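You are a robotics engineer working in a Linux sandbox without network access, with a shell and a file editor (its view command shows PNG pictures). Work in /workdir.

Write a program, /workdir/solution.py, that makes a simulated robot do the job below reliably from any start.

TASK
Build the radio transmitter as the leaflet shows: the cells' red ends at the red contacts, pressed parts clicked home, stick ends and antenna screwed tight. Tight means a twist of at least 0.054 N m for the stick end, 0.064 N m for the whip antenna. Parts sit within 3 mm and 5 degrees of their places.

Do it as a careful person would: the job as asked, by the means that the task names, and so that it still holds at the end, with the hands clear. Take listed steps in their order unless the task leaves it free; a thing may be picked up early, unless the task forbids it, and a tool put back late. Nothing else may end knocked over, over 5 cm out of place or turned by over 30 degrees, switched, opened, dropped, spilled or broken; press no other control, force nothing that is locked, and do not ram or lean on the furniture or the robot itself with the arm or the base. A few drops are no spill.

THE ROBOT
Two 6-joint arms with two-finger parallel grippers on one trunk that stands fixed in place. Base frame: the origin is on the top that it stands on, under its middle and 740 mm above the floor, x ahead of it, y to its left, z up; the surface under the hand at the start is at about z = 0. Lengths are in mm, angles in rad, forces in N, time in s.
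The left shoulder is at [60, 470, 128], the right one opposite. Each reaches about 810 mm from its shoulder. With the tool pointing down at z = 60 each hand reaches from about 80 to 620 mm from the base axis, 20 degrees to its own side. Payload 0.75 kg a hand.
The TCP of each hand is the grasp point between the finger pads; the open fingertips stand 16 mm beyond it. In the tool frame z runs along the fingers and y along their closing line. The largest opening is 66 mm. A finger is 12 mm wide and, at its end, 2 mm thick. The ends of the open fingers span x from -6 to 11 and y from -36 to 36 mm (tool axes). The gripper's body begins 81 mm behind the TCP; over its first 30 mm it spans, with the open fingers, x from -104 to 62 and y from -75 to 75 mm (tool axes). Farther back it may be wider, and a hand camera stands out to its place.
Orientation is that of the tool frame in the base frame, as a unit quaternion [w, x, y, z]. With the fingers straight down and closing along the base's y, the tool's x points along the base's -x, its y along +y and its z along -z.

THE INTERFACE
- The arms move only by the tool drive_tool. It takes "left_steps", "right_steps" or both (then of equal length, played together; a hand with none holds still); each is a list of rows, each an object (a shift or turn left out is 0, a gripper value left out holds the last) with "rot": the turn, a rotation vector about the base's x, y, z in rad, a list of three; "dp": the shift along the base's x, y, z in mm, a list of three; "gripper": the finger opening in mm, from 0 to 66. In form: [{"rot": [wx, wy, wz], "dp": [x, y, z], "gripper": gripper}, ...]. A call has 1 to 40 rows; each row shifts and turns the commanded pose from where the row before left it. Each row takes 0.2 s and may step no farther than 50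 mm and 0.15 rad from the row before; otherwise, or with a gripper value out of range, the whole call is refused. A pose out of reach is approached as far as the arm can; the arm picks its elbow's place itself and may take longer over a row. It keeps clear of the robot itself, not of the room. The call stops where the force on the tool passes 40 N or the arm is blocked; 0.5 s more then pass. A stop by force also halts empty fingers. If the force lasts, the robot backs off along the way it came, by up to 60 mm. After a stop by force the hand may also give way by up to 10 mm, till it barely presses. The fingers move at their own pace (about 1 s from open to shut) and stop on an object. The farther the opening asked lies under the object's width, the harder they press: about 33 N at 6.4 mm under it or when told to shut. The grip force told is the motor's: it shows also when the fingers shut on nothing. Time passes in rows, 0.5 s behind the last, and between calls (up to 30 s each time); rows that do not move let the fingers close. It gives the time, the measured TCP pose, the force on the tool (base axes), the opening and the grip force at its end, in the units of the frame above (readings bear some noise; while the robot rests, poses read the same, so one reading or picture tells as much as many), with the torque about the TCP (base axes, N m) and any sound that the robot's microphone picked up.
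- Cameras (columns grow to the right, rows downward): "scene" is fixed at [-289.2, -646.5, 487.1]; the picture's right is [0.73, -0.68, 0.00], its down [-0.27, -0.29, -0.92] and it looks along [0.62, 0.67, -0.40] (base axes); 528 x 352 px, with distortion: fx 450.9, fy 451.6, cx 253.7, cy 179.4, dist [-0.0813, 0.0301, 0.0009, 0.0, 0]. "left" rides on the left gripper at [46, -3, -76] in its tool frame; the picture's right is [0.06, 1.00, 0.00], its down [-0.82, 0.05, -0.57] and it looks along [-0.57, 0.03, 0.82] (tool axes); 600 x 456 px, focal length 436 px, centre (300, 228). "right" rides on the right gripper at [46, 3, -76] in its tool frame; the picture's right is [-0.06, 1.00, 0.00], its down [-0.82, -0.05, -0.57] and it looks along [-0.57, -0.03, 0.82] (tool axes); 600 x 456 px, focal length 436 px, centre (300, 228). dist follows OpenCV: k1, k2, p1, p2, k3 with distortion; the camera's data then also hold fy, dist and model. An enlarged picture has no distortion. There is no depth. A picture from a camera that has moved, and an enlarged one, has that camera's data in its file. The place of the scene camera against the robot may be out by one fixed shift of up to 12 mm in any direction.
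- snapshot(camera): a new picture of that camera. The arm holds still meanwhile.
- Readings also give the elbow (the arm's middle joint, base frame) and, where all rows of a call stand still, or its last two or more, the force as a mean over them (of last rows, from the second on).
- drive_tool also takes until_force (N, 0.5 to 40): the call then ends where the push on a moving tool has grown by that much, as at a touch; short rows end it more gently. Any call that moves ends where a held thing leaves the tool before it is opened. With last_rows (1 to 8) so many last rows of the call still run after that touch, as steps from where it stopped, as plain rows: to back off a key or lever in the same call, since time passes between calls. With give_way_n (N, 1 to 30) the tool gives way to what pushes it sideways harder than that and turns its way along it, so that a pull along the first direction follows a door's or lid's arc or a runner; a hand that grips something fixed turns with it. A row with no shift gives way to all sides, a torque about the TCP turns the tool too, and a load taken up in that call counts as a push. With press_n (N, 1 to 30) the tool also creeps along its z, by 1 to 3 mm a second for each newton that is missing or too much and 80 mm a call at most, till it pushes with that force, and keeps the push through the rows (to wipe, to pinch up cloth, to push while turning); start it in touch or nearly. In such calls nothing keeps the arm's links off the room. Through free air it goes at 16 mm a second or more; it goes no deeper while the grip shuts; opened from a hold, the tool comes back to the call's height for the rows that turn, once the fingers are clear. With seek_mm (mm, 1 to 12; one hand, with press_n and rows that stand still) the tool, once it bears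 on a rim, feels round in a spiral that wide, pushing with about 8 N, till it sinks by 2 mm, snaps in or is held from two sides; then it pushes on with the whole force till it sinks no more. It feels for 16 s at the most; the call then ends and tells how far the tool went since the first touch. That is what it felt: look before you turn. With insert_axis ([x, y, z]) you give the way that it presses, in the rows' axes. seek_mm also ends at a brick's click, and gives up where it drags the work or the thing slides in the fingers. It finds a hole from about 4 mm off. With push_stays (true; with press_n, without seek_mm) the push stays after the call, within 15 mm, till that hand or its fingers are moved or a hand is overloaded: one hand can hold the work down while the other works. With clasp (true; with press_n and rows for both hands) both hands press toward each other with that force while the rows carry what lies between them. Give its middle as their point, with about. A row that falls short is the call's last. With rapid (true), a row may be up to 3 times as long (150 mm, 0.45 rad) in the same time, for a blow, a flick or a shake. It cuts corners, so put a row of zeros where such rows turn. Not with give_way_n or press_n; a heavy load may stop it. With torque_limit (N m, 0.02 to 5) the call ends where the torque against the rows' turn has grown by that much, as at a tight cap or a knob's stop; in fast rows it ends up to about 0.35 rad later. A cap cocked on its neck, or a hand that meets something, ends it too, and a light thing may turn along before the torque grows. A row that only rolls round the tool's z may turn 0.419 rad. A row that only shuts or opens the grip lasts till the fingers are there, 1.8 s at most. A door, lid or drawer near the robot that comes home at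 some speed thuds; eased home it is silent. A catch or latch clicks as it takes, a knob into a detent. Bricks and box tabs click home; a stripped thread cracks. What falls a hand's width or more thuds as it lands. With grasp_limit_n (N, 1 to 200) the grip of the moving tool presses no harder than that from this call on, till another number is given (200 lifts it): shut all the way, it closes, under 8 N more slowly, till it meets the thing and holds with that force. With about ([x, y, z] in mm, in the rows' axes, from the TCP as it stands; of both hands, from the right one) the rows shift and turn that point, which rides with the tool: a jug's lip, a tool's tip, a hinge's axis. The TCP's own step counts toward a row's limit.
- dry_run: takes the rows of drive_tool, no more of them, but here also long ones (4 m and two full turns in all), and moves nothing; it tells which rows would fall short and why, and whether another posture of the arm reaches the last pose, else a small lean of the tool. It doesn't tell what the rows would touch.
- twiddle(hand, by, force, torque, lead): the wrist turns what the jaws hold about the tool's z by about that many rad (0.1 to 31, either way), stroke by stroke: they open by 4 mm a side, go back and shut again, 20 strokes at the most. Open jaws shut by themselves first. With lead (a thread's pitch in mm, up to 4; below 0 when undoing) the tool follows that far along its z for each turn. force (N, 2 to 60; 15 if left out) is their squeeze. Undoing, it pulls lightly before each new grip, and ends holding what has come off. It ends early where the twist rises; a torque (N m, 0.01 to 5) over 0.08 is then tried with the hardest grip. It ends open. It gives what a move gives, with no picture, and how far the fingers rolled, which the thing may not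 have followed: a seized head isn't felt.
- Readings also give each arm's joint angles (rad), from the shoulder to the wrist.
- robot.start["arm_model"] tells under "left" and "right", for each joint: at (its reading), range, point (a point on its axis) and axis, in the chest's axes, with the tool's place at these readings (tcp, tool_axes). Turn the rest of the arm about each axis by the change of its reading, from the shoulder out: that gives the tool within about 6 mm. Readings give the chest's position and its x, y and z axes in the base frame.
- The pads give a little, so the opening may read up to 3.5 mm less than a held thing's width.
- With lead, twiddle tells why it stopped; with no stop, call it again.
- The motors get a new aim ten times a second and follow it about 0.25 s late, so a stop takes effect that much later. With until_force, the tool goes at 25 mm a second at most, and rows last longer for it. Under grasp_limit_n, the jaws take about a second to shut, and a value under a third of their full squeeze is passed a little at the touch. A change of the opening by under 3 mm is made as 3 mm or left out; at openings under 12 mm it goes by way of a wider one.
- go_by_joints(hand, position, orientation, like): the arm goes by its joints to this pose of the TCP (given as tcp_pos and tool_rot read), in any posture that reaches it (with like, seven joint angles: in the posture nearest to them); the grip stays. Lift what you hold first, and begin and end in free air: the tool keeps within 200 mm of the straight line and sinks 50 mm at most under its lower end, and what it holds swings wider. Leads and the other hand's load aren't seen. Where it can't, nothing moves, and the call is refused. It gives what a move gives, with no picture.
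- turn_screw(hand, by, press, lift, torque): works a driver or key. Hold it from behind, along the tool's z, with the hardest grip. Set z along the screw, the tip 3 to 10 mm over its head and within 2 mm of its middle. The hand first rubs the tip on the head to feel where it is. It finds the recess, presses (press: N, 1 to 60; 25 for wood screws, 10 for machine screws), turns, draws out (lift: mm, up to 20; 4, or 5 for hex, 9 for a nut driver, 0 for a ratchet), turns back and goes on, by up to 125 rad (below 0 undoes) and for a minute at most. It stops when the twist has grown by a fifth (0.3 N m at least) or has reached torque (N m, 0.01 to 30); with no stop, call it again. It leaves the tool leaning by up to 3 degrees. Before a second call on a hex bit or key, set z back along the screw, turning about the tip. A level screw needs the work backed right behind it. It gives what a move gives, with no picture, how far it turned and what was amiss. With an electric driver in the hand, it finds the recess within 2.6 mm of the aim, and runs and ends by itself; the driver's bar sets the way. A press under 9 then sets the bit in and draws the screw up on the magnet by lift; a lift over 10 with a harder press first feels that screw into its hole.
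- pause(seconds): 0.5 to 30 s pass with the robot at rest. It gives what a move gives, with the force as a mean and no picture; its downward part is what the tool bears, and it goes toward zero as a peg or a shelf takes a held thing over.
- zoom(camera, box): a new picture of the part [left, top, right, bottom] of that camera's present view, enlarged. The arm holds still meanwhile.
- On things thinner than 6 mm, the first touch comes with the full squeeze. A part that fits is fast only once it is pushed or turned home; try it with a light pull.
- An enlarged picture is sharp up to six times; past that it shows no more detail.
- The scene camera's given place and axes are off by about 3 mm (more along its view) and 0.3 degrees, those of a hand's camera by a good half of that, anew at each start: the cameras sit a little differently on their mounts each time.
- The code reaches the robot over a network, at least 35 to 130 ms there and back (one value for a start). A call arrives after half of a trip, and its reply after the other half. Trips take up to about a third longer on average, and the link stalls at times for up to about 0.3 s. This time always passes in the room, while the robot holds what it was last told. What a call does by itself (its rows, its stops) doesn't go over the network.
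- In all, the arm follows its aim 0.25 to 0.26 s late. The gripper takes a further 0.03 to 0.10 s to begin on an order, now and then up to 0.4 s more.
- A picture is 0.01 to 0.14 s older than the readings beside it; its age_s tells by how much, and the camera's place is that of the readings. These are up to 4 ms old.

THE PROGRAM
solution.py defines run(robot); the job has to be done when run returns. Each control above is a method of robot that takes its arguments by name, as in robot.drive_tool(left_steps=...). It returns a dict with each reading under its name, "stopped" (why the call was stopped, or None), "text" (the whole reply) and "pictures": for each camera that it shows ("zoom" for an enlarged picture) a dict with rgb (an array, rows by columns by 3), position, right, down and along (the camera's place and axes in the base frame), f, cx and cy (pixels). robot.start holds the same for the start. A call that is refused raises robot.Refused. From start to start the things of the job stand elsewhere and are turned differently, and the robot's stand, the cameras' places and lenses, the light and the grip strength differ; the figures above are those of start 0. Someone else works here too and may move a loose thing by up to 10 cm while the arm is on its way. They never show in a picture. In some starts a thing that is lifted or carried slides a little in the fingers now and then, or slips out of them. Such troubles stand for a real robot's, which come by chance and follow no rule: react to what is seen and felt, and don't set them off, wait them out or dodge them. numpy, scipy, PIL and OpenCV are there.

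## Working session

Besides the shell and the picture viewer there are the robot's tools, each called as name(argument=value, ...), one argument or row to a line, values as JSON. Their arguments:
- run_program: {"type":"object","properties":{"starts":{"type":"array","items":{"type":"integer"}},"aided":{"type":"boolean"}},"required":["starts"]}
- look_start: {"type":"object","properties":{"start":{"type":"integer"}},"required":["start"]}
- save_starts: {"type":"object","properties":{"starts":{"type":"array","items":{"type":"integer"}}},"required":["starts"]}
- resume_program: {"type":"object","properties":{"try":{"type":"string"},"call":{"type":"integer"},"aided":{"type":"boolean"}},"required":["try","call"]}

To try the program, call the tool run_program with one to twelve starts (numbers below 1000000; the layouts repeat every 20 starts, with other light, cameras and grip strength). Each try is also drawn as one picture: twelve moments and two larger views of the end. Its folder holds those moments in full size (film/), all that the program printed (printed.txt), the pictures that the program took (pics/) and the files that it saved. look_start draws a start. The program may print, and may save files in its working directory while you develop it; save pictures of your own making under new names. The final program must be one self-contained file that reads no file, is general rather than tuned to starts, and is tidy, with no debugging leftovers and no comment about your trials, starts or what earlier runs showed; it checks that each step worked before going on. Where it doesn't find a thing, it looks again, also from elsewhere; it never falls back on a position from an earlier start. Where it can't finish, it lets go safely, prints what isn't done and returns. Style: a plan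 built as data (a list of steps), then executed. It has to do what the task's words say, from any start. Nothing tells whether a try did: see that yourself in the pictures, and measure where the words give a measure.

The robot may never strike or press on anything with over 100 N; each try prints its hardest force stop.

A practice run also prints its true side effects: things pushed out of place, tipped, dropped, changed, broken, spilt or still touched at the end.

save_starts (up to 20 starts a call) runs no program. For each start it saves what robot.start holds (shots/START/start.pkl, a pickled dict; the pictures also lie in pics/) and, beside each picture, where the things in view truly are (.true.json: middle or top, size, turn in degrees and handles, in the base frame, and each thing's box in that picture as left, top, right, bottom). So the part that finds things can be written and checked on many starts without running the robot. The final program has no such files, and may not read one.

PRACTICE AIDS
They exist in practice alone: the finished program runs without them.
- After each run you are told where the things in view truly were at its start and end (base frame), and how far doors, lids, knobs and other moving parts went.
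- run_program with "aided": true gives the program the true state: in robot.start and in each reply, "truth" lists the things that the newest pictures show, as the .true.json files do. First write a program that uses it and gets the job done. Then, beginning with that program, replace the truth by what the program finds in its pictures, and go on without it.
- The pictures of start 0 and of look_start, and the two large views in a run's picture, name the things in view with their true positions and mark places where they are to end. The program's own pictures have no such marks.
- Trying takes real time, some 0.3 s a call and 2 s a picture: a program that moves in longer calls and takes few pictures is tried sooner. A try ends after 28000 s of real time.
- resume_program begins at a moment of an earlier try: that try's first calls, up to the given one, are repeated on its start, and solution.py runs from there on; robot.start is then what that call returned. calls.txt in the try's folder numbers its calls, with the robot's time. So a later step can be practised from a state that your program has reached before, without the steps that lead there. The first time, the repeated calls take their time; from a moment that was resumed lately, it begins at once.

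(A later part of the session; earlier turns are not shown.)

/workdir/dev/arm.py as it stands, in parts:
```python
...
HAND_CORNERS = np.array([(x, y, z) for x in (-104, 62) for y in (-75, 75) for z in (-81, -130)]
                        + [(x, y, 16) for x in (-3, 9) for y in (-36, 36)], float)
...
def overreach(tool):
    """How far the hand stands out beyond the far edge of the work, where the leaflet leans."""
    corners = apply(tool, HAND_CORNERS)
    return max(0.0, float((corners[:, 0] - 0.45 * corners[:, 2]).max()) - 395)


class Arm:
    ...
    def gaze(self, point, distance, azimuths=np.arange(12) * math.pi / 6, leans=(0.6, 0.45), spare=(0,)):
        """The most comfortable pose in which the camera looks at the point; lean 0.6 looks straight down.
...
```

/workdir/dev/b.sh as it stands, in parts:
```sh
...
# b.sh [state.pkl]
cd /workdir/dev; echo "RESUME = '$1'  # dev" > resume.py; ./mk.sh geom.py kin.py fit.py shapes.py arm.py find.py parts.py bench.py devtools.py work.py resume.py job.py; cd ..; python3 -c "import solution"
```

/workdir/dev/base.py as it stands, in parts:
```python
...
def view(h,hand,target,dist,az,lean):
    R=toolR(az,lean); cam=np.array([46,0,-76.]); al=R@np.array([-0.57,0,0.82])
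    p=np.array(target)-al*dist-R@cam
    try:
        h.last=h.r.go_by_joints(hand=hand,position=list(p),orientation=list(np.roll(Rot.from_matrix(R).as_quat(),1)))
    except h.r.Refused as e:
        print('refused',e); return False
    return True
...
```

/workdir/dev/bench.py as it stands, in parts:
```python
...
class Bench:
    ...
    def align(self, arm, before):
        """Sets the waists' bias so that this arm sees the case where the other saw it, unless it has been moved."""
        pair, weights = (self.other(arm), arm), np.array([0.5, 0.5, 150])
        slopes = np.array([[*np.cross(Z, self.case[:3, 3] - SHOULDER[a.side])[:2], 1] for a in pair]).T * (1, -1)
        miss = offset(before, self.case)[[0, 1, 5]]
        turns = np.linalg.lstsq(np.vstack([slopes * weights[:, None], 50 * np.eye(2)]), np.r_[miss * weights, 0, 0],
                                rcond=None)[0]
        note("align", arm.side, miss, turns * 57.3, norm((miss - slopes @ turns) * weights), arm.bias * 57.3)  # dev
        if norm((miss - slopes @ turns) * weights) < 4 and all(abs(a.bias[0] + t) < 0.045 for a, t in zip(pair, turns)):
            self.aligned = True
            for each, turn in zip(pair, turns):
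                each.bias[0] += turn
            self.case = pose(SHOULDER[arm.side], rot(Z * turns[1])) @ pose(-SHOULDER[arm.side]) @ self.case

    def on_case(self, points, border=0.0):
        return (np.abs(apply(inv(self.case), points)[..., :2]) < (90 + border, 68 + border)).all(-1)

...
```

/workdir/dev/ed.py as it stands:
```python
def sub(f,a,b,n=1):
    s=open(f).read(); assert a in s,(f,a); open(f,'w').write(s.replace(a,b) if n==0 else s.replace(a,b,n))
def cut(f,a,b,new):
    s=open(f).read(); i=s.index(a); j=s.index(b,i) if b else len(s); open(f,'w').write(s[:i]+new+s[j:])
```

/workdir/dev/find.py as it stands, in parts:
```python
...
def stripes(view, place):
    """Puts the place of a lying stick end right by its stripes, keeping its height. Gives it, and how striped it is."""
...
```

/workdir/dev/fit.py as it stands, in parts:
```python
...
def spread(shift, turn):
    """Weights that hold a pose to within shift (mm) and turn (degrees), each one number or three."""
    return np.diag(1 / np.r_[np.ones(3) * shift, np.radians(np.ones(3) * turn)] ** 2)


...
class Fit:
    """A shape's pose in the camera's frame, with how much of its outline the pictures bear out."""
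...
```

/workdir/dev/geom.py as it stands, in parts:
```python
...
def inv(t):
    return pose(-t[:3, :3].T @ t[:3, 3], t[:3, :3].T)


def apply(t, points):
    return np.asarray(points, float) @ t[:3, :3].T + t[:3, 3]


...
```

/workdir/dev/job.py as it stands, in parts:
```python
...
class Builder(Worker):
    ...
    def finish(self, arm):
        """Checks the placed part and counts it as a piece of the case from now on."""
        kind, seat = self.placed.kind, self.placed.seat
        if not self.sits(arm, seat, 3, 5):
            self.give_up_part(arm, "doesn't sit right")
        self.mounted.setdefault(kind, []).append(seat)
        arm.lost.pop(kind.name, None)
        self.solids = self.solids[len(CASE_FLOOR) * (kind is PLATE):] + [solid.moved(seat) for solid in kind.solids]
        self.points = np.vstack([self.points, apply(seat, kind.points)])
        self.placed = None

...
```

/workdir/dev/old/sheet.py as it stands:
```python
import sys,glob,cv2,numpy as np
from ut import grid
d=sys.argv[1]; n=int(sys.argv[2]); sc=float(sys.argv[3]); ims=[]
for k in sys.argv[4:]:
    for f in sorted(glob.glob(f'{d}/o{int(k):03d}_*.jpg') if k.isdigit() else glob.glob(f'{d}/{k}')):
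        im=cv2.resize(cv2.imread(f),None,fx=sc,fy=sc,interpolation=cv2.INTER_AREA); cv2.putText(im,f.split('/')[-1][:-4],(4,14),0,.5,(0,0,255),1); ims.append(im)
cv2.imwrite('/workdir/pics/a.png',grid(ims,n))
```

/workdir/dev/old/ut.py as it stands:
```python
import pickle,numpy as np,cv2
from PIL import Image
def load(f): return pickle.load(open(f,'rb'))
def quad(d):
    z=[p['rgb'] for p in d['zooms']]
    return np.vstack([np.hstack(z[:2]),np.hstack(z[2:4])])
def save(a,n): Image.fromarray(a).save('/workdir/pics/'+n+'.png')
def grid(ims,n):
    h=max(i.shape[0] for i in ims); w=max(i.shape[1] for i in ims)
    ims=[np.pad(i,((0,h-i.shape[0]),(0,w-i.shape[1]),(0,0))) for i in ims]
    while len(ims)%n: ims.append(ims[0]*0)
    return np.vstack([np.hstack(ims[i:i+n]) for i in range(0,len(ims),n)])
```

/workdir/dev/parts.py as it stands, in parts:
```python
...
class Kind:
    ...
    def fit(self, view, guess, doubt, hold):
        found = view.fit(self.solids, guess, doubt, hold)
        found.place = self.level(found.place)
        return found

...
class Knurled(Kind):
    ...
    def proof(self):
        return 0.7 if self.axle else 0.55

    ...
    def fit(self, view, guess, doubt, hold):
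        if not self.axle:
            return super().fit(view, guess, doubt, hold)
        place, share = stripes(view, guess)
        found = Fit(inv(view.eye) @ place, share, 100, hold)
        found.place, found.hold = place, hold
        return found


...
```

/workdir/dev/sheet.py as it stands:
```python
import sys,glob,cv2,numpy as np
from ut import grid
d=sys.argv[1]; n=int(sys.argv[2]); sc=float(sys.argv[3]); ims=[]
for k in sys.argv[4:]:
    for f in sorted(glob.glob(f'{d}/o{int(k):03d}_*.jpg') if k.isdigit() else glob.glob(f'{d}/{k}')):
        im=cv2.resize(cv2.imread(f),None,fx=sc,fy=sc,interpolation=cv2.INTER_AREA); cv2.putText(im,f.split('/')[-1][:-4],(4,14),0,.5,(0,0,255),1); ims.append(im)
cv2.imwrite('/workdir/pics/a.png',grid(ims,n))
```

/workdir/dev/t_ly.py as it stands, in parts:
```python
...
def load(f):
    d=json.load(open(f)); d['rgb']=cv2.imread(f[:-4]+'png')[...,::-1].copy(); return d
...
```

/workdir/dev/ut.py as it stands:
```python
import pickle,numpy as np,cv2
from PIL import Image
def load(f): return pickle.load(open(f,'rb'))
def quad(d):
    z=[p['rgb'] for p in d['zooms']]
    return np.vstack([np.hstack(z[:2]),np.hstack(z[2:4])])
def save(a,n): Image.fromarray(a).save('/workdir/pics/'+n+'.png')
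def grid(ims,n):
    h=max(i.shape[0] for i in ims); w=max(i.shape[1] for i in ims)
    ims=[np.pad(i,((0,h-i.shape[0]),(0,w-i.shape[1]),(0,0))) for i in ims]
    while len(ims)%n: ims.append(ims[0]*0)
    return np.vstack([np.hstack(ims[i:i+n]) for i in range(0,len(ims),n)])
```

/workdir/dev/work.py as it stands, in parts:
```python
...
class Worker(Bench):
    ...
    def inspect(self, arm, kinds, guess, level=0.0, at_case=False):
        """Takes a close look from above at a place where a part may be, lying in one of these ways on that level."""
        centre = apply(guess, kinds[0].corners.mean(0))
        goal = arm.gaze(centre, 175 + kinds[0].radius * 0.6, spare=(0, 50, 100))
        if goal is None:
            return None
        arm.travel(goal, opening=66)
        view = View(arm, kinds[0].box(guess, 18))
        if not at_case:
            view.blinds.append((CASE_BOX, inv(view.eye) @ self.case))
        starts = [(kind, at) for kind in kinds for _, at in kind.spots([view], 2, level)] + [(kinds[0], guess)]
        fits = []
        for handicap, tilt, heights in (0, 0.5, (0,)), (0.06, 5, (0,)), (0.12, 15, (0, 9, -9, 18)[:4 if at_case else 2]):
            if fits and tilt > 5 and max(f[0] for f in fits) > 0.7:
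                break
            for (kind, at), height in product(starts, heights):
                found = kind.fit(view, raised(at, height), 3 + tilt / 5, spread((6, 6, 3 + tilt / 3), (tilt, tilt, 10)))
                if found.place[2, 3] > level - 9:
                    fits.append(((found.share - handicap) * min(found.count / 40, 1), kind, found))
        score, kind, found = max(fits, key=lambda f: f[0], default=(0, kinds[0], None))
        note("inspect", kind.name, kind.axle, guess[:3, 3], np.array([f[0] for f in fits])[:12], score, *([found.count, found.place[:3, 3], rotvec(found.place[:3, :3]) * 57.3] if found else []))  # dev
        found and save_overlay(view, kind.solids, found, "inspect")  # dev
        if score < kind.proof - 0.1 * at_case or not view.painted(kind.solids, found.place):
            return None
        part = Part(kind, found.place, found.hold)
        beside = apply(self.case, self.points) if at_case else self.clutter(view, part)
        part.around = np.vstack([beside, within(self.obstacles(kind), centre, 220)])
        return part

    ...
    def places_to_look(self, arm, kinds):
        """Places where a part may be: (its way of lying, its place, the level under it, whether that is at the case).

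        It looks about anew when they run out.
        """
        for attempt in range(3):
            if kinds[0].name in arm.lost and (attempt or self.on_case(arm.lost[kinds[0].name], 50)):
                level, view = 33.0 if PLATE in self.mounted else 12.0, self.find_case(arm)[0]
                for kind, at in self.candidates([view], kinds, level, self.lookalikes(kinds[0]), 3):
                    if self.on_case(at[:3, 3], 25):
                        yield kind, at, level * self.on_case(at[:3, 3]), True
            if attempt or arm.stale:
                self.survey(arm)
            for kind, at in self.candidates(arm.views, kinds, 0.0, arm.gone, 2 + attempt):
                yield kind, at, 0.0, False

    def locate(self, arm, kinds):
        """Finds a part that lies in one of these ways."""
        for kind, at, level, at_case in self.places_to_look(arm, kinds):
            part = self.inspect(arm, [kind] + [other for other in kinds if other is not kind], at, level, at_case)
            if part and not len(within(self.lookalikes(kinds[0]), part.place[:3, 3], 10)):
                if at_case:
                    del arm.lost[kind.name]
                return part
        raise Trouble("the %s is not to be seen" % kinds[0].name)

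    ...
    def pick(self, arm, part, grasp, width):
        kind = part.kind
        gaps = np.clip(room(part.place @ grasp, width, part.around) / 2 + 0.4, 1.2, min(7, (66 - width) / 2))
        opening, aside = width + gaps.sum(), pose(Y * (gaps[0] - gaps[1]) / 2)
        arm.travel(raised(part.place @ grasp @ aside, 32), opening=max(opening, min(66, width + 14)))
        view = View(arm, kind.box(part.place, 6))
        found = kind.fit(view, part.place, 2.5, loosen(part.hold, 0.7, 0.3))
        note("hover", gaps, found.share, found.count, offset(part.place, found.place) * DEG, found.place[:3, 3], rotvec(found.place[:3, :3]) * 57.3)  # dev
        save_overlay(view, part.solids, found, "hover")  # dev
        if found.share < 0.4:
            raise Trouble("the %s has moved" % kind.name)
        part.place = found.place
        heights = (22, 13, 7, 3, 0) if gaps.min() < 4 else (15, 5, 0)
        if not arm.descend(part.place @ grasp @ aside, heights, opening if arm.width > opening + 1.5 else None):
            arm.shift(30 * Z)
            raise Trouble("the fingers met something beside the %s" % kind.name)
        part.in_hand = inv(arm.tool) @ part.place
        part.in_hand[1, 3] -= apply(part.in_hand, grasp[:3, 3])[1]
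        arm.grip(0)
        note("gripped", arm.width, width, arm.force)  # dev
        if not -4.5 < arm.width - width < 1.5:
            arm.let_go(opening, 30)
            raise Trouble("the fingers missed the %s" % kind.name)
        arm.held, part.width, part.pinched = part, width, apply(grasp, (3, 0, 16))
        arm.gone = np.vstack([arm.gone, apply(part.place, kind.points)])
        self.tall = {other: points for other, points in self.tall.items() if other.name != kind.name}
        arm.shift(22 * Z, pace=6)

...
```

```bash
cd /workdir/dev; python3 - <<'E'
from ed import *
sub('bench.py','< 0.045 for a, t','< 0.085 for a, t')
sub('arm.py','''    corners = apply(tool, HAND_CORNERS)
    return max(0.0, float((corners[:, 0] - 0.45 * corners[:, 2]).max()) - 395)''',
'''    x, y, z = apply(tool, np.vstack([HAND_CORNERS, (HAND_CORNERS + HAND_CORNERS[::-1]) / 2])).T
    return max(0.0, float(np.minimum(x - 0.45 * z - 395, 345 - np.abs(y)).max()))''')
sub('work.py',"goal = arm.gaze(centre, 175 + kinds[0].radius * 0.6, spare=(0, 50, 100))","goal = arm.gaze(centre, 175 + kinds[0].radius * 0.6, leans=(0.6, 0.45, 0.75, 0.9), spare=(0, 50, 100))")
sub('work.py',"score, kind, found = max(fits, key=lambda f: f[0], default=(0, kinds[0], None))","score, kind, found = max(fits, key=lambda f: f[0] - f[1].proof, default=(0, kinds[0], None))")
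sub('parts.py',"return 0.7 if self.axle else 0.55","return 0.5 if self.axle else 0.65")
sub('parts.py','''        place, share = stripes(view, guess)
        found = Fit(inv(view.eye) @ place, share, 100, hold)''','''        place, striped = stripes(view, guess)
        outlined = view.fit(self.solids, place, 1, spread((1, 1, 3), (0.5, 0.5, 2))).share
        found = Fit(inv(view.eye) @ place, math.sqrt(striped * outlined), 100, hold)''')
sub('work.py','''            if kinds[0].name in arm.lost and (attempt or self.on_case(arm.lost[kinds[0].name], 50)):''',
'''            if attempt or kinds[0].name in arm.lost and self.on_case(arm.lost[kinds[0].name], 50):''')
sub('work.py','''                if at_case:
                    del arm.lost[kind.name]
''','')
sub('work.py','''        arm.gone = np.vstack([arm.gone, apply(part.place, kind.points)])
''','''        arm.gone = np.vstack([arm.gone, apply(part.place, kind.points)])
        arm.lost.pop(kind.name, None)
''')
sub('job.py','''        arm.lost.pop(kind.name, None)
''','')
E
grep -n "HAND_CORNERS" *.py | grep -v "^old\|^[ekmt][0-9_]" | cut -c1-170; ./b.sh /workdir/runs/040_start60/state_13.pkl
```

```text
arm.py:10:HAND_CORNERS = np.array([(x, y, z) for x in (-104, 62) for y in (-75, 75) for z in (-81, -130)]
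arm.py:30:    x, y, z = apply(tool, np.vstack([HAND_CORNERS, (HAND_CORNERS + HAND_CORNERS[::-1]) / 2])).T
arm.py:132:        points = [HAND_CORNERS] + ([apply(self.held.in_hand, self.held.corners)] if self.held else [])
```

resume_program(
  try="040_start60",
  call=942,
)

```text
start 60: the program ran to its end; ended at 1320 s after 188 calls; force stops 0; side effects: none; picture: runs/041_start60/film.png
truly, at the start (base frame, mm): transmitter case middle [273.0, 32.0, 22.0], turned 84.0 degrees; red gimbal middle [395.0, -198.0, 28.0], turned -90.0 degrees; blue gimbal middle [318.0, -327.0, 28.0], turned 140.0 degrees; face plate middle [303.0, 302.0, 19.0], turned -74.0 degrees; screen middle [181.0, 314.0, 12.0], turned -74.0 degrees; radio module middle [225.0, 193.0, 14.0], turned 120.0 degrees; stick end middle [325.0, -185.0, 16.0], turned -90.0 degrees; trim knob middle [238.0, -260.0, 13.0], turned 175.0 degrees; round cell middle [169.0, -178.0, 9.0], turned 76.0 degrees; stick end middle [341.0, -229.0, 12.0], turned -171.0 degrees; trim knob middle [433.0, -356.0, 13.0], turned -27.0 degrees; round cell middle [166.0, -311.0, 9.0], turned -83.0 degrees; whip antenna middle [395.0, -344.0, 40.0], turned -90.0 degrees; gimbal tray middle [325.0, -263.0, 8.0], turned -90.0 degrees; transmitter leaflet middle [562.0, -17.0, 133.0], turned -90.0 degrees; face plate tray middle [268.0, 292.0, 7.0], turned -74.0 degrees
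truly, at the end (base frame, mm): transmitter case middle [252.0, -29.0, 22.0], turned 88.0 degrees; red gimbal middle [230.0, -78.0, 28.0], turned 88.0 degrees; blue gimbal middle [234.0, 22.0, 28.0], turned -93.0 degrees; face plate middle [252.0, -29.0, 36.0], turned 88.0 degrees; screen middle [288.0, -30.0, 39.0], turned 88.0 degrees; stick end middle [234.0, 22.0, 52.0], turned -3.0 degrees; trim knob middle [195.0, -101.0, 43.0], turned -167.0 degrees; stick end middle [230.0, -78.0, 52.0], turned -93.0 degrees; trim knob middle [201.0, 47.0, 43.0], turned 146.0 degrees; whip antenna middle [198.0, -27.0, 71.0], turned 35.0 degrees; face plate tray middle [268.0, 292.0, 7.0], turned -74.0 degrees; gimbal tray middle [319.0, -268.0, 8.0], turned -90.0 degrees
the transmitter is built
```

```bash
cd /workdir; head -40 runs/041_start60/log.txt | cut -c1-200; head -32 runs/041_start60/rows.txt | cut -c1-260
```

```text
===== second stick end real 0 cpu 0 sim 0 MB 220
STATE 13 call 0
candidates 0.0 [(1.01, 0.0, array([ 330., -181.])), (0.8, 0.0, array([ 399., -340.])), (0.83, 6, array([497.,  12.])), (0.77, 6, array([ 401., -333.]))]
inspect stick end 0.0 [ 330.13 -181.19    3.  ] [ 0.97  0.07  0.12  0.06  0.97  0.9   0.04  0.06 -0.    0.89] 0.97 131 [ 330.66 -180.72    3.66] [-0.01  0.01 -0.44]
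      pic 1
   painted [1.]
choose 0.33 12 [ 1.15 -2.77 23.  ] [-0.38  0.92  0.  ] [1. 0. 0.] pick alone 0.36
hover [7. 7.] 0.66 132 [ 0.18 -0.24  0.45 -0.12 -0.02 -0.17] [ 330.85 -180.96    4.11] [-0.13 -0.01 -0.61]
      pic 2
   down 15 [ 0.18  0.19  0.7   0.13 -0.18  0.1 ] [0.3 1.3 2.2] 0.0
   down 5 [-0.11 -0.24 -0.11  0.19 -0.24  0.1 ] [1.1 0.7 2.9] 0.0
   down 0 [ 0.08  0.36 -0.07  0.13 -0.21  0.05] [0.6 0.2 3.1] 0.1
gripped 10.6 12 [-0.6 -0.5  4.9]
in hand 0.71 72 [ 0.56 -0.03 -1.26 -0.31 -0.04 -0.04] [ 3.24 -0.13 21.67] 10.6
      pic 3
sight [0.85] 229 [ 0.15 -0.14  0.02 -0.03 -0.06  0.11]
      pic 4
   down 29 [ 1.88 -1.13 -0.23  0.07 -0.02 -0.03] [-0.1  0.4  2.2] 0.0
   down 21 [ 1.2  -0.04 -0.33 -0.01  0.   -0.15] [0.5 0.8 2.5] 0.0
   down 15 [-0.32  0.29  0.52 -0.02 -0.02 -0.15] [0.3 0.5 2.5] 0.0
in hand 0.71 75 [ 0.3  -0.02 -0.67  0.08 -0.03 -0.07] [ 3.54 -0.15 21.01] 10.6
      pic 5
sight [0.81] 183 [-0.07  0.1   0.11  0.02 -0.01 -0.05]
      pic 6
   aim [  0.56  -0.19 -15.35   0.16   0.04  -0.  ]
   down 12.5 [-1.01 -0.41 -0.09 -0.17 -0.03  0.03] [0.  0.7 2.1] 0.0
   down 11.6 [-0.98 -0.33 -0.32 -0.21 -0.01  0.03] [-0.5 -0.8  3.1] 0.6
   down 10.8 [-0.9  -0.53 -1.8  -0.44  0.06  0.02] [-2.1 -6.1  1.4] 0.0
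   down 10.2 [-0.88 -0.71 -2.44 -0.6   0.12  0.01] [ -5.3 -10.4  -1.1] 0.0
   down 9.7 [ 0.18  0.17 -2.32 -0.5   0.1   0.05] [ -3.7 -10.4  -0.7] 0.0
   down 8.5 [ 0.31  0.28 -1.08 -0.5   0.09  0.04] [ -5.1 -10.5  -1.2] 0.0
   down 6.5 [ 0.3   0.33  0.75 -0.5   0.1   0.04] [-4.2 -9.1 -0.4] 0.0
   press 0.47 6.4 [242.58  28.41] [-1.6 -6.1  1. ] 10.6
   press 1.4 5.74 [243.01  29.47] [0.  1.1 2.9] 10.6
   press 0.36 2.14 [242.19  28.06] [-3.7 -8.2 -0.6] 10.6
   press 1.15 1.74 [242.7   28.74] [ 1.4  3.9 10.2] 10.6
   press 2.83 1.82 [242.67  28.65] [-2.3 -5.9  4.3] 10.6
   press 4.62 1.78 [242.69  28.72] [ 1.8  4.7 12.4] 10.6
   press 6.41 1.76 [242.74  28.63] [ 0.5  1.7 13.2] 10.6
   press 8.25 1.81 [242.7   28.63] [-2.3 -8.3 10.8] 10.6
1 line 218 right 2 dp [-0.19 -0.73 21.66] rot [-0.01 -0.04 -0.11] {'rapid': False} -> [236.3, -89.7, 101.0] [0.3, 1.4, -5.4] [1.15, 0.304, 0.0, 1.593, -0.028, 1.304, 1.78] 1073.5
2 line 218 right 7 dp [ 91.9  -92.78  -1.88] rot [ 30.14  17.88 -53.65] {'rapid': True} -> [328.0, -179.1, 105.0] [6.7, 4.3, -0.9] [0.593, 0.038, 0.0, 2.065, 0.665, 0.84, 1.765] 1075.5
4 line 493 right 7 dp [  2.25 -12.53  -8.05] rot [-34.82  -7.67  21.54] {'rapid': True} -> [330.0, -194.3, 102.5] [-4.8, -4.9, -0.9] [0.81, 0.19, 0.0, 1.754, -0.028, 1.243, 2.025] 1078.0
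5 line 493 right 3 dp [ -1.29  -0.64 -46.61] rot [-0.32  0.02  0.28] {'rapid': False} -> [331.4, -193.8, 59.5] [0.9, -0.4, 3.0] [0.812, 0.253, 0.0, 1.82, -0.038, 1.11, 2.03] 1079.3
7 line 612 right 1 dp [ -1.35   0.2  -16.61] rot [0. 0. 0.] {} -> [330.0, -193.7, 43.0] [0.3, 1.3, 2.2] [0.813, 0.278, 0.0, 1.848, -0.037, 1.058, 2.033] 1080.2
8 line 679 right 1 dp [ -0.18  -0.19 -10.7 ] rot [0. 0. 0.] {} -> [329.6, -194.1, 32.2] [1.1, 0.7, 2.9] [0.813, 0.295, 0.0, 1.864, -0.037, 1.023, 2.033] 1080.9
9 line 745 right 1 dp [ 0.11  0.24 -4.89] rot [0. 0. 0.] {} -> [329.9, -193.5, 27.1] [0.6, 0.2, 3.1] [0.815, 0.305, 0.0, 1.866, -0.037, 1.011, 2.035] 1081.7
10 line 811 right 2 dp [0. 0. 0.] rot [0. 0. 0.] {'grasp_limit_n': 200} -> [329.2, -193.7, 26.3] [-0.6, -0.5, 4.9] [0.815, 0.305, 0.0, 1.869, -0.037, 1.007, 2.035] 1082.9
11 line 844 right 4 dp [ 0.  0. 22.] rot [0. 0. 0.] {} -> [325.2, -197.6, 36.8] [0.2, 0.3, -5.2] [0.815, 0.288, 0.0, 1.857, -0.035, 1.066, 2.035] 1084.3
12 line 844 right 4 dp [-1.3  -2.16 72.18] rot [-0.11 -0.12 -0.36] {'rapid': False} -> [325.7, -198.0, 108.3] [0.5, 0.1, -4.4] [0.817, 0.183, 0.0, 1.744, -0.037, 1.285, 2.035] 1085.6
13 line 844 right 8 dp [-83.72 214.65  -6.19] rot [ 0.3   2.83 88.22] {'rapid': True} -> [242.0, 18.0, 109.1] [-4.7, -11.4, -2.0] [1.223, 0.654, 0.0, 0.988, -0.023, 1.541, 0.888] 1087.8
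14 line 844 right 2 dp [  4.56  -2.66 -10.19] rot [-0.42 -0.32 -0.93] {'rapid': False} -> [246.9, 17.5, 103.6] [0.4, 1.5, 2.5] [1.216, 0.656, 0.0, 1.002, -0.031, 1.518, 0.897] 1088.8
17 line 1002 right 1 dp [ -2.28  -0.02 -10.96] rot [-0.54  0.21  0.  ] {} -> [246.5, 16.5, 92.4] [-0.1, 0.4, 2.2] [1.216, 0.665, 0.0, 1.025, -0.031, 1.497, 0.897] 1089.8
18 line 1072 right 1 dp [-1.88  1.13 -7.77] rot [0. 0. 0.] {} -> [245.8, 17.5, 84.3] [0.5, 0.8, 2.5] [1.218, 0.674, 0.0, 1.035, -0.031, 1.478, 0.901] 1090.6
19 line 1139 right 1 dp [-1.2   0.04 -5.67] rot [0. 0. 0.] {} -> [244.4, 17.9, 79.2] [0.3, 0.5, 2.5] [1.222, 0.677, 0.0, 1.049, -0.031, 1.463, 0.904] 1091.4
22 line 1415 right 1 dp [ 0.56 -0.19 -2.85] rot [0. 0. 0.] {} -> [243.9, 17.3, 75.5] [0.0, 0.7, 2.1] [1.222, 0.677, 0.0, 1.059, -0.031, 1.452, 0.904] 1092.4
23 line 1484 right 1 dp [ 1.01  0.41 -0.81] rot [0. 0. 0.] {} -> [243.9, 17.3, 74.4] [-0.5, -0.8, 3.1] [1.222, 0.679, 0.0, 1.059, -0.031, 1.45, 0.904] 1093.2
24 line 1556 right 1 dp [ 0.98  0.33 -0.48] rot [0. 0. 0.] {} -> [244.0, 17.1, 72.2] [-2.1, -6.1, 1.4] [1.222, 0.684, 0.0, 1.059, -0.031, 1.45, 0.904] 1094.0
25 line 1628 right 1 dp [0.9  0.53 0.  ] rot [0. 0. 0.] {} -> [244.1, 17.1, 70.9] [-5.3, -10.4, -1.1] [1.222, 0.686, 0.0, 1.059, -0.031, 1.452, 0.904] 1094.8
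26 line 1703 right 1 dp [0.88 0.71 0.  ] rot [0. 0. 0.] {} -> [245.1, 18.0, 70.6] [-3.7, -10.4, -0.7] [1.22, 0.691, 0.0, 1.054, -0.031, 1.452, 0.902] 1095.5
27 line 1777 right 1 dp [-0.18 -0.17  0.  ] rot [0. 0. 0.] {} -> [245.2, 18.0, 70.6] [-5.1, -10.5, -1.2] [1.22, 0.691, 0.0, 1.052, -0.031, 1.452, 0.902] 1096.3
28 line 1851 right 1 dp [-0.31 -0.28 -0.92] rot [0. 0. 0.] {} -> [245.2, 18.1, 70.4] [-4.2, -9.1, -0.4] [1.22, 0.691, 0.0, 1.052, -0.031, 1.452, 0.902] 1097.1
29 line 1922 right 2 dp [ 0.   0.  -1.5] rot [0. 0. 0.] {} -> [245.3, 17.9, 69.6] [-1.6, -6.1, 1.0] [1.22, 0.693, 0.0, 1.052, -0.031, 1.452, 0.902] 1098.1
30 line 1978 right 2 dp [-0.18 -0.37 -1.93] rot [-0.17  0.07 -0.  ] {} -> [245.7, 18.9, 68.9] [0.0, 1.1, 2.9] [1.22, 0.693, 0.0, 1.054, -0.031, 1.443, 0.902] 1099.0
31 line 2031 right 2 dp [-0.23 -0.46 -2.16] rot [-0.21  0.09 -0.  ] {} -> [244.9, 17.6, 65.4] [-3.7, -8.2, -0.6] [1.22, 0.7, 0.0, 1.054, -0.031, 1.45, 0.902] 1100.0
32 line 2088 right 2 dp [ 0.35  0.7  -1.5 ] rot [ 0.32 -0.14  0.  ] {} -> [245.4, 18.2, 65.0] [1.4, 3.9, 10.2] [1.22, 0.7, 0.0, 1.056, -0.031, 1.443, 0.902] 1101.0
33 line 2145 right 2 dp [-0.33 -0.67 -2.23] rot [-0.31  0.14 -0.  ] {} -> [245.4, 18.2, 65.0] [-2.3, -5.9, 4.3] [1.22, 0.698, 0.0, 1.058, -0.031, 1.442, 0.904] 1102.0
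34 line 2202 right 2 dp [-0.38 -0.78 -2.5 ] rot [-0.36  0.16 -0.  ] {} -> [245.4, 18.2, 65.0] [1.8, 4.7, 12.4] [1.22, 0.698, 0.0, 1.059, -0.031, 1.44, 0.904] 1102.9
35 line 2259 right 2 dp [-0.29 -0.59 -2.48] rot [-0.27  0.12 -0.  ] {} -> [245.4, 18.1, 65.0] [0.5, 1.7, 13.2] [1.22, 0.698, 0.0, 1.059, -0.033, 1.44, 0.904] 1103.9
36 line 2316 right 2 dp [-0.3  -0.61 -2.49] rot [-0.28  0.13 -0.  ] {} -> [245.4, 18.2, 65.0] [-2.3, -8.3, 10.8] [1.22, 0.698, 0.0, 1.058, -0.033, 1.442, 0.904] 1104.9
37 line 2373 right 3 dp [ 1.37  2.77 11.37] rot [ 1.28 -0.57  0.01] {} -> [245.4, 18.2, 65.0] [-2.0, -3.8, 3.3] [1.22, 0.698, 0.0, 1.058, -0.031, 1.442, 0.904] 1106.1
38 line 2389 right 4 dp [ 0.  0. 24.] rot [0. 0. 0.] {} -> [245.0, 16.6, 77.3] [-0.6, -2.9, -4.1] [1.218, 0.7, 0.0, 1.016, -0.028, 1.503, 0.899] 1108.1
```

```bash
cd /workdir/runs/040_start60; sed -n 943,975p calls.txt | cut -c1-200; for f in $(ls pics/9[4-7]*.json); do echo $f $(cut -c1-200 $f); done
```

```text
943 1073.5 s drive_tool
944 1075.4 s drive_tool
945 1075.5 s zoom
946 1077.9 s drive_tool
947 1079.1 s drive_tool
948 1079.1 s zoom
949 1080.0 s drive_tool
950 1080.7 s drive_tool
951 1081.5 s drive_tool
952 1082.7 s drive_tool
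953 1084.1 s drive_tool
954 1085.6 s drive_tool
955 1087.8 s drive_tool
956 1088.7 s drive_tool
957 1088.8 s zoom
958 1088.9 s snapshot
959 1089.8 s drive_tool
960 1090.6 s drive_tool
961 1091.4 s drive_tool
962 1091.4 s zoom
963 1091.5 s snapshot
964 1092.5 s drive_tool
965 1093.2 s drive_tool
966 1094.0 s drive_tool
967 1094.8 s drive_tool
968 1095.8 s drive_tool
969 1096.7 s drive_tool
970 1097.7 s drive_tool
971 1098.7 s drive_tool
972 1099.7 s drive_tool
973 1100.6 s drive_tool
974 1101.6 s drive_tool
975 1102.6 s drive_tool
pics/942_right.json {"position": [196.8, -60.0, 148.9], "right": [0.4794, 0.8746, -0.0717], "down": [0.7147, -0.3418, 0.6101], "along": [0.5091, -0.3438, -0.789], "f": 436.0, "cx": 300.0, "cy": 228.0, "age_s": 0.024}
pics/943_zoom.json {"position": [196.8, -60.0, 149.0], "right": [0.4794, 0.8746, -0.0718], "down": [0.7148, -0.3418, 0.6101], "along": [0.5091, -0.3438, -0.789], "f": 927.6, "cx": 248.9, "cy": 436.5, "age_s": 0.037}
pics/945_right.json {"position": [271.0, -51.8, 160.8], "right": [0.6189, -0.7836, 0.0549], "down": [-0.6486, -0.4705, 0.5982], "along": [-0.4429, -0.4059, -0.7995], "f": 436.0, "cx": 300.0, "cy": 228.0, "age_s": 0.03}
pics/959_right.json {"position": [270.5, -51.8, 164.1], "right": [0.6194, -0.783, 0.0572], "down": [-0.6534, -0.4737, 0.5905], "along": [-0.4353, -0.4031, -0.805], "f": 436.0, "cx": 300.0, "cy": 228.0, "age_s": 0.046}
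pics/972_right.json {"position": [271.4, -52.7, 166.1], "right": [0.6194, -0.7832, 0.0541], "down": [-0.6566, -0.479, 0.5826], "along": [-0.4304, -0.3964, -0.8109], "f": 436.0, "cx": 300.0, "cy": 228.0, "age_s": 0.038}
```

```bash
cd /workdir/runs/040_start60; ls pics/*.json | sed 's/pics\///' | sort -n | awk -F_ '$1>=1070 && $1<1100' | while read f; do echo $f $(cut -c1-150 pics/$f); done; grep -n "" calls.txt | awk '$1 ~ /:9[4-6][0-9]$/' | grep -c .; head -3 calls.txt
```

```text
1070_zoom.json {"position": [465.1, -181.4, 293.7], "right": [-0.0926, -0.9957, -0.0066], "down": [-0.9956, 0.0924, 0.0183], "along": [-0.0176, 0.0082, -0.9998], "f"
1072_zoom.json {"position": [401.0, -352.9, 196.6], "right": [-0.0797, -0.9968, -0.0001], "down": [-0.9967, 0.0797, 0.015], "along": [-0.0149, 0.0012, -0.9999], "f":
1074_right.json {"position": [195.3, -87.4, 280.7], "right": [0.0451, 0.9945, -0.0947], "down": [0.9984, -0.0417, 0.0373], "along": [0.0331, -0.0962, -0.9948], "f": 4
1076_right.json {"position": [379.4, -88.9, 276.1], "right": [0.9965, -0.0576, -0.061], "down": [-0.0538, -0.9966, 0.0619], "along": [-0.0643, -0.0583, -0.9962], "f":
1078_right.json {"position": [386.7, -233.9, 282.0], "right": [0.8362, -0.5468, -0.0429], "down": [-0.5439, -0.8367, 0.0643], "along": [-0.071, -0.0305, -0.997], "f":
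1081_right.json {"position": [207.2, -229.5, 280.1], "right": [0.9977, -0.0488, -0.048], "down": [-0.046, -0.9972, 0.0582], "along": [-0.0507, -0.0558, -0.9971], "f":
1083_right.json {"position": [236.6, -374.2, 277.3], "right": [0.8353, -0.5465, -0.06], "down": [-0.5432, -0.8372, 0.0639], "along": [-0.0851, -0.0208, -0.9962], "f":
1085_right.json {"position": [398.3, -372.0, 276.5], "right": [0.8407, -0.5362, -0.0751], "down": [-0.5324, -0.844, 0.0659], "along": [-0.0987, -0.0155, -0.995], "f":
1087_zoom.json {"position": [464.0, -187.2, 293.7], "right": [-0.1012, -0.9949, -0.005], "down": [-0.9947, 0.1012, 0.0161], "along": [-0.0156, 0.0067, -0.9999], "f":
1089_zoom.json {"position": [401.6, -351.3, 196.5], "right": [-0.0717, -0.9974, 0.0041], "down": [-0.9972, 0.0718, 0.0201], "along": [-0.0203, -0.0027, -0.9998], "f"
1091_right.json {"position": [196.8, -85.5, 280.4], "right": [0.0552, 0.9935, -0.1003], "down": [0.998, -0.052, 0.0345], "along": [0.0291, -0.102, -0.9944], "f": 436.
1093_right.json {"position": [380.2, -88.8, 274.3], "right": [0.9966, -0.0563, -0.0607], "down": [-0.0524, -0.9966, 0.0636], "along": [-0.064, -0.0602, -0.9961], "f":
1095_right.json {"position": [385.2, -234.7, 283.1], "right": [0.8396, -0.5419, -0.0386], "down": [-0.5391, -0.8398, 0.0638], "along": [-0.067, -0.0328, -0.9972], "f"
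1097_right.json {"position": [207.9, -229.4, 280.3], "right": [0.9977, -0.0468, -0.05], "down": [-0.0439, -0.9973, 0.0585], "along": [-0.0526, -0.0561, -0.997], "f":
1099_right.json {"position": [234.4, -373.3, 279.1], "right": [0.8353, -0.5474, -0.0512], "down": [-0.5443, -0.8365, 0.0641], "along": [-0.078, -0.0256, -0.9966], "f"
30
1 1.8 s drive_tool
2 3.6 s drive_tool
3 3.7 s snapshot
```

```bash
cd /workdir/runs/040_start60; ls pics/*.json | sed 's/pics\///' | sort -n | awk -F_ '$1>=972 && $1<1050' | while read f; do echo $f $(cut -c1-150 pics/$f); done
```

```text
972_right.json {"position": [271.4, -52.7, 166.1], "right": [0.6194, -0.7832, 0.0541], "down": [-0.6566, -0.479, 0.5826], "along": [-0.4304, -0.3964, -0.8109], "f":
986_right.json {"position": [271.6, -51.8, 163.8], "right": [0.6189, -0.7838, 0.0507], "down": [-0.6519, -0.4766, 0.5897], "along": [-0.4381, -0.3981, -0.806], "f":
999_right.json {"position": [199.9, -55.6, 153.7], "right": [0.6302, 0.7749, -0.049], "down": [0.6348, -0.4779, 0.6072], "along": [0.4471, -0.4138, -0.7931], "f": 43
1000_zoom.json {"position": [199.9, -55.6, 154.2], "right": [0.6302, 0.7749, -0.048], "down": [0.6346, -0.4785, 0.607], "along": [0.4474, -0.413, -0.7933], "f": 960.
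1003_zoom.json {"position": [333.6, -180.5, 194.3], "right": [0.9969, -0.0469, -0.0634], "down": [-0.0439, -0.9979, 0.0472], "along": [-0.0655, -0.0443, -0.9969], "f
1006_zoom.json {"position": [316.4, -144.8, 132.9], "right": [0.9527, 0.303, -0.0195], "down": [0.2512, -0.7506, 0.6112], "along": [0.1706, -0.5873, -0.7912], "f": 1
1015_zoom.json {"position": [200.0, 9.1, 178.9], "right": [-0.2645, 0.9629, -0.0549], "down": [0.7792, 0.2469, 0.5762], "along": [0.5683, 0.1096, -0.8155], "f": 1341
1016_right.json {"position": [200.0, 9.1, 178.9], "right": [-0.2645, 0.9629, -0.0549], "down": [0.7792, 0.2469, 0.5762], "along": [0.5683, 0.1096, -0.8155], "f": 436.
1020_zoom.json {"position": [192.0, 9.6, 161.8], "right": [-0.2561, 0.9642, -0.0689], "down": [0.7385, 0.2411, 0.6297], "along": [0.6237, 0.1103, -0.7738], "f": 1334
1021_right.json {"position": [192.0, 9.6, 161.9], "right": [-0.256, 0.9642, -0.0691], "down": [0.7382, 0.2411, 0.63], "along": [0.6241, 0.1102, -0.7735], "f": 436.0,
1037_right.json {"position": [189.7, 6.7, 158.7], "right": [-0.2524, 0.9656, -0.0615], "down": [0.732, 0.2321, 0.6407], "along": [0.633, 0.1166, -0.7654], "f": 436.0,
1038_zoom.json {"position": [189.7, 6.7, 158.8], "right": [-0.2524, 0.9656, -0.0615], "down": [0.732, 0.232, 0.6407], "along": [0.633, 0.1167, -0.7654], "f": 1090.0,
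1041_right.json {"position": [214.8, 45.6, 256.9], "right": [0.5605, 0.8255, -0.0663], "down": [0.8149, -0.5356, 0.2216], "along": [0.1474, -0.1782, -0.9729], "f": 43
1042_zoom.json {"position": [214.8, 45.6, 256.9], "right": [0.5605, 0.8255, -0.0663], "down": [0.8149, -0.5356, 0.2216], "along": [0.1474, -0.1782, -0.9729], "f": 17
1045_right.json {"position": [261.3, -17.1, 305.7], "right": [0.5543, 0.8269, -0.0955], "down": [0.8322, -0.5525, 0.0468], "along": [-0.014, -0.1054, -0.9943], "f": 4
1047_right.json {"position": [256.1, -15.5, 310.3], "right": [0.5414, 0.8357, -0.0925], "down": [0.8407, -0.5393, 0.0489], "along": [-0.0089, -0.1043, -0.9946], "f":
1049_zoom.json {"position": [229.5, 26.7, 229.3], "right": [0.5388, 0.8388, -0.0779], "down": [0.8425, -0.5363, 0.0517], "along": [0.0016, -0.0935, -0.9956], "f": 11
```

```bash
cd /workdir; for d in runs/03[2-9]* runs/040*; do echo $d $(grep "case goal\|case ease" $d/log.txt | tr -s ' ' | cut -c6-60 | head -4 | tr '\n' '|'); done; cd dev; python3 sheet.py ../runs/040_start60 3 0.8 $(awk '/===== red gimbal/,/===== blue/' ../runs/040_start60/log.txt | grep -A1 "^sight" | grep " pic " | awk '{print $2}' | head -3) $(awk '/===== blue gimbal/,/===== face/' ../runs/040_start60/log.txt | grep -A1 "^sight" | grep " pic " | awk '{print $2}' | head -3);  awk '/===== red gimbal/,/===== blue/' ../runs/040_start60/log.txt | grep "^sight\|^choose\|pressed"
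```

```text
runs/032_start41 ease 4.95 [236.62 -3.2 0.15] -127.6|goal 255.0 -20.0 180.01 28.99 48.0|ease 19.94 [257.37 -19.29 0.19] 179.68|ease 20.52 [256.62 -20.67 -0.2 ] 180.0|
runs/033_start42 ease -19.88 [193.58 -55.41 -0.14] -34.69|goal 255.0 -20.0 180.01 28.99 30.0|ease 19.99 [255.13 -21.78 -0.13] -179.68|
runs/033_start43 ease -80.41 [336.78 18.84 0.15] -110.91|goal 255.0 -20.0 180.01 28.99 21.0|ease 21.83 [252.89 -19.06 0.04] 179.3|ease 21.39 [252.13 -19.94 -0.06] 179.22|
runs/034_start3
runs/035_start44 ease -163.45 [340.43 101.44 -0.09] -87.63|goal 240.0 5.0 180.01 10.71 12.0|ease -5.04 [228.25 9.65 -0.15] -177.79|goal 240.0 5.0 180.01 7.71 6.0|
runs/035_start45 ease -24.42 [284.71 14.89 -0.32] 88.8|goal 250.0 -20.0 180.01 27.79 15.0|ease 20.31 [252.17 -22.62 -0.13] 179.75|ease 22.23 [251.79 -22.8 0.23] 179.64|
runs/035_start46 ease -78.27 [339.94 9.41 -0.07] -103.61|goal 255.0 -20.0 180.01 28.99 33.0|ease 19.27 [257.6 -19.13 -0.07] -179.17|ease 28.1 [255.33 -20.92 -0.03] -178.06|
runs/035_start47 ease -21.76 [297.97 7.87 0.14] 176.63|goal 255.0 -20.0 180.01 28.99 15.0|ease 20.3 [256.45 -20.94 0.1 ] -179.85|ease 20.37 [256.38 -20.9 0.48] -179.85|
runs/035_start48 ease -55.32 [266.11 15.91 -0.63] -73.97|goal 245.0 -20.0 190.01 24.38 6.5906997|ease 22.76 [246.9 -21.16 0.2 ] -170.14|
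runs/035_start49 ease -33.63 [303.42 -13.87 -0.25] -4.89|goal 255.0 -20.0 180.01 28.99 18.0|ease 20.75 [255.1 -19.16 0.22] 179.86|ease 27.12 [254.69 -22.3 0.84] -178.61|
runs/036_start3
runs/037_start50 ease -45.42 [188.37 34.15 -0.19] -82.48|goal [205. 20. 70.01] -33.03 4.2|ease -29.61 [205.52 16.64 -0.23] 70.78|goal [205. 25. 80.01] -28.15 4.2|
runs/037_start51 ease -120.14 [267.72 85.1 -0.08] 29.68|goal [245. -10. 180.01] 16.7 24.0|ease 17.74 [245.87 -11.49 -0.21] 179.92|
runs/037_start52 ease -133.16 [377.76 56.32 -0.07] -112.79|goal [240. 0. 180.01] 8.41 9.0|ease 7.29 [240.39 2.44 -0.57] 179.82|goal [240. 0. 180.01] 7.93 9.0|
runs/037_start53 ease -106.72 [349.56 39.81 0.08] -0.24|goal [250. -10. 180.01] 14.6 30.0|ease 10.35 [250.98 -5.79 -0.22] -179.93|
runs/037_start64 ease -103.14 [337.78 34.49 -0.36] -88.38|goal [245. 0. 180.01] 2.53 4.2|ease -1.37 [242.3 -0.58 -0.54] 179.36|goal [235. 0. 180.01] -7.77 4.2|
runs/037_start69 ease -33.84 [304.09 -14.27 -0.09] -4.62|goal [250. -20. 190.01] 20.62 30.0|ease 19.97 [252.46 -20.44 0.06] -169.91|
runs/038_start69
runs/039_start69
runs/040_start54 ease -117.45 [380.41 66.41 0.05] -164.04|goal [245. -15. 190.01] 18.1 27.590698|ease 22.43 [244.92 -19.6 0.21] -170.39|
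runs/040_start55 ease -38.67 [273.35 -4.91 -0.57] -85.82|goal [230. -35. 190.01] 15.33 21.5907|ease 14.67 [230.01 -34.58 0.33] -169.35|
runs/040_start56 ease -83.06 [359.81 38.76 0.05] 98.05|goal [225. -5. 190.01] 16.49 12.0|ease -85.14 [361.46 40.15 0.17] 98.54|goal [225. -5. 190.01] 16.49 18.0|
runs/040_start57 ease -18.61 [269.32 14.43 0.21] -170.51|goal [255. -20. 180.01] 21.49 30.0|ease -5.7 [224.92 -31.49 0.17] 176.42|goal [255. -20. 180.01] 21.49 30.0|
runs/040_start58 ease -5.64 [216.34 1.08 -0.42] -30.9|goal [250. -20. 180.01] 23.5 30.0|ease 22.41 [252.31 -20.34 -0.05] 179.59|
runs/040_start59 ease -8.61 [288.1 -42.04 0.25] 162.43|goal [255. -20. 180.01] 21.49 30.0|ease 20.98 [256.22 -20.14 0.28] -179.72|
runs/040_start60 ease -44.37 [276.71 36. -0.24] 85.09|goal [260. -20. 90.01] 17.46 21.0|ease 16.11 [259.29 -18.02 0.14] 89.56|
runs/040_start65 ease -24.49 [284.36 15.14 -0.39] 88.81|goal [240. -25. 180.01] 15.09 27.0|ease 16.67 [240.65 -28.16 -0.04] -179.87|
runs/040_start67 ease -21.58 [296.77 8.29 -0.04] 176.7|goal [250. -10. 180.01] 14.61 30.0|ease 15.17 [248.85 -10.15 -0.27] -179.85|
choose 0.31 45.8 [-6.87 -0.   25.76] [0.97 0.   0.25] [1. 0. 0.] pick alone 0.25
sight [0.68] 122 [-0.32  0.42 -0.54  0.05  0.06  0.02]
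sight [0.62 0.63 0.71] 133 [ 3.18 -0.18  0.24 -0.03 -0.13  0.01]
pressed 7.42 []
sight [0.64 0.52 0.56] 131 [-0.57  0.03 -1.72  0.13  0.07 -0.11]
sight [0.72] 135 [ 0.61 -0.19  1.21 -0.16 -0.04  0.17]
pressed 7.34 []
sight [0.58 0.53 0.5 ] 119 [-0.4  -0.57 -1.15  0.09  0.08  0.03]
sight [0.64 0.64 0.68] 153 [ 3.22  0.13  0.29 -0.01 -0.11  0.09]
pressed 7.51 []
sight [0.53 0.48 0.51] 123 [-0.42 -0.07 -1.63  0.13  0.12 -0.24]
sight [0.66] 127 [ 0.39  0.26  1.23 -0.16 -0.03  0.24]
pressed 7.3 []
choose 0.36 45.8 [-6.87 -0.   25.76] [0.97 0.   0.25] [1. 0. 0.] pick alone 0.31
sight [0.42 0.44 0.58] 108 [ 2.54  0.66 -1.97  0.19  0.09 -0.35]
sight [0.66] 87 [ 0.2  -1.51  0.73 -0.07 -0.07  0.39]
pressed 7.67 []
sight [0.5  0.58 0.59] 117 [-0.61  2.35 -1.22  0.09  0.01 -0.17]
sight [0.54 0.54 0.59] 88 [ 0.64 -0.22  0.5  -0.05 -0.13 -0.56]
pressed 8.07 []
choose 0.38 45.8 [ 3.  0. 27.] [-1.  0.  0.] [-0. -1.  0.] pick alone 0.34
sight [0.88] 268 [ 0.35 -0.62 -1.    0.1   0.1  -0.02]
sight [0.69] 309 [-0.35  0.17  0.1  -0.11 -0.14  0.05]
pressed -0.49 []
sight [0.73] 395 [-0.28 -1.09 -0.2   0.   -0.01  0.02]grep: runs/034_start3/log.txt: No such file or directory
grep: runs/036_start3/log.txt: No such file or directory
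```

View /workdir/pics/a.png

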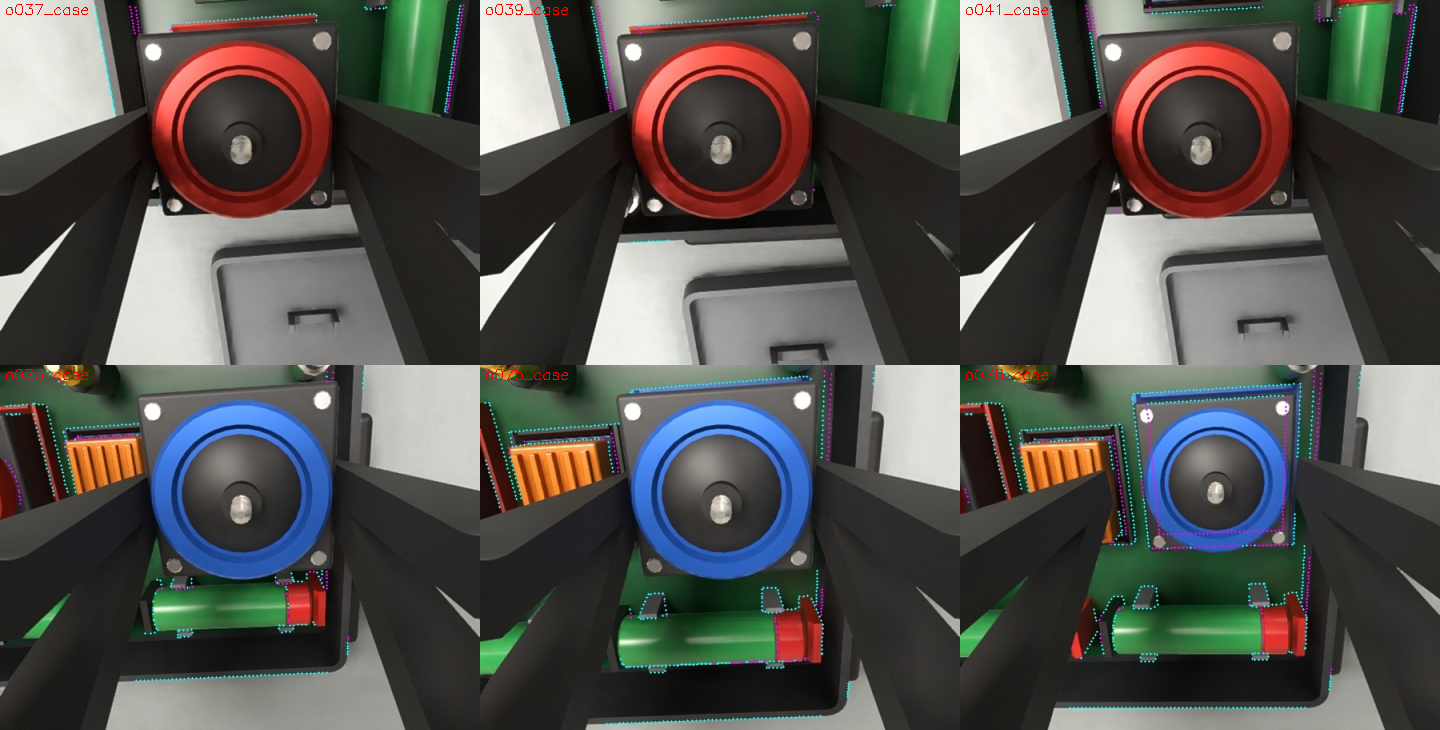

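```bash
cd /workdir; ls shots | tr '\n' ' '; ls shots/0 shots/0/pics; python3 -c "
import json;print(json.load(open('shots/0/pics/000_scene.true.json')))" | cut -c1-1500
```

```text
0 1 10 11 12 13 14 15 16 17 18 19 2 3 4 5 6 7 8 9 shots/0:
pics
start.pkl

shots/0/pics:
000_left.json
000_left.png
000_left.true.json
000_right.json
000_right.png
000_right.true.json
000_scene.json
000_scene.png
000_scene.true.json
{'time_s': 0.0, 'things': [{'name': 'transmitter case', 'centre': [273.0, 32.0, 22.0], 'size': [188.0, 132.0, 43.0], 'yaw': 84.0, 'tilt': 0, 'foot_top_z': [0.0, 43.0], 'box': [185, 190, 277, 247]}, {'name': 'red gimbal', 'centre': [395.0, -198.0, 28.0], 'size': [46.0, 46.0, 44.0], 'yaw': -90.0, 'tilt': 0, 'foot_top_z': [6.0, 50.0], 'box': [332, 222, 364, 249]}, {'name': 'blue gimbal', 'centre': [318.0, -327.0, 28.0], 'size': [46.0, 46.0, 44.0], 'yaw': 140.0, 'tilt': 0, 'foot_top_z': [6.0, 50.0]}, {'name': 'face plate', 'centre': [303.0, 302.0, 19.0], 'size': [176.0, 132.0, 20.0], 'yaw': -74.0, 'tilt': 0, 'foot_top_z': [10.0, 29.0], 'box': [133, 164, 214, 194]}, {'name': 'screen', 'centre': [181.0, 314.0, 12.0], 'size': [58.0, 30.0, 12.0], 'yaw': -74.0, 'tilt': 0, 'foot_top_z': [6.0, 18.0], 'box': [118, 184, 143, 197]}, {'name': 'radio module', 'centre': [225.0, 193.0, 14.0], 'size': [28.0, 36.0, 18.0], 'yaw': 120.0, 'tilt': 0, 'foot_top_z': [6.0, 23.0], 'box': [163, 193, 180, 207]}, {'name': 'stick end', 'centre': [325.0, -185.0, 16.0], 'size': [12.0, 12.0, 20.0], 'yaw': -90.0, 'tilt': 0, 'foot_top_z': [6.0, 26.0], 'box': [318, 240, 325, 253]}, {'name': 'trim knob', 'centre': [238.0, -260.0, 13.0], 'size': [17.0, 17.0, 15.0], 'yaw': 175.0, 'tilt': 0, 'foot_top_z': [6.0, 21.0], 'box': [317, 276, 327, 289]}, {'name': 'round cell', 'centre': [169.0, -178.0, 9.0], 'size':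 [65.0, 18.0, 18.0], 'yaw': 76.0, 'tilt': 159, 'foot_top_z': [-3.0, 21.0], 'box': [248, 266, 275, 293]}, {'nam
```

save_starts(
  starts=[57,59,37],
)

```text
shots/57: start.pkl, pics/000_scene.true.json, pics/000_right.true.json, pics/000_left.true.json
shots/59: start.pkl, pics/000_scene.true.json, pics/000_right.true.json, pics/000_left.true.json
shots/37: start.pkl, pics/000_scene.true.json, pics/000_right.true.json, pics/000_left.true.json
```

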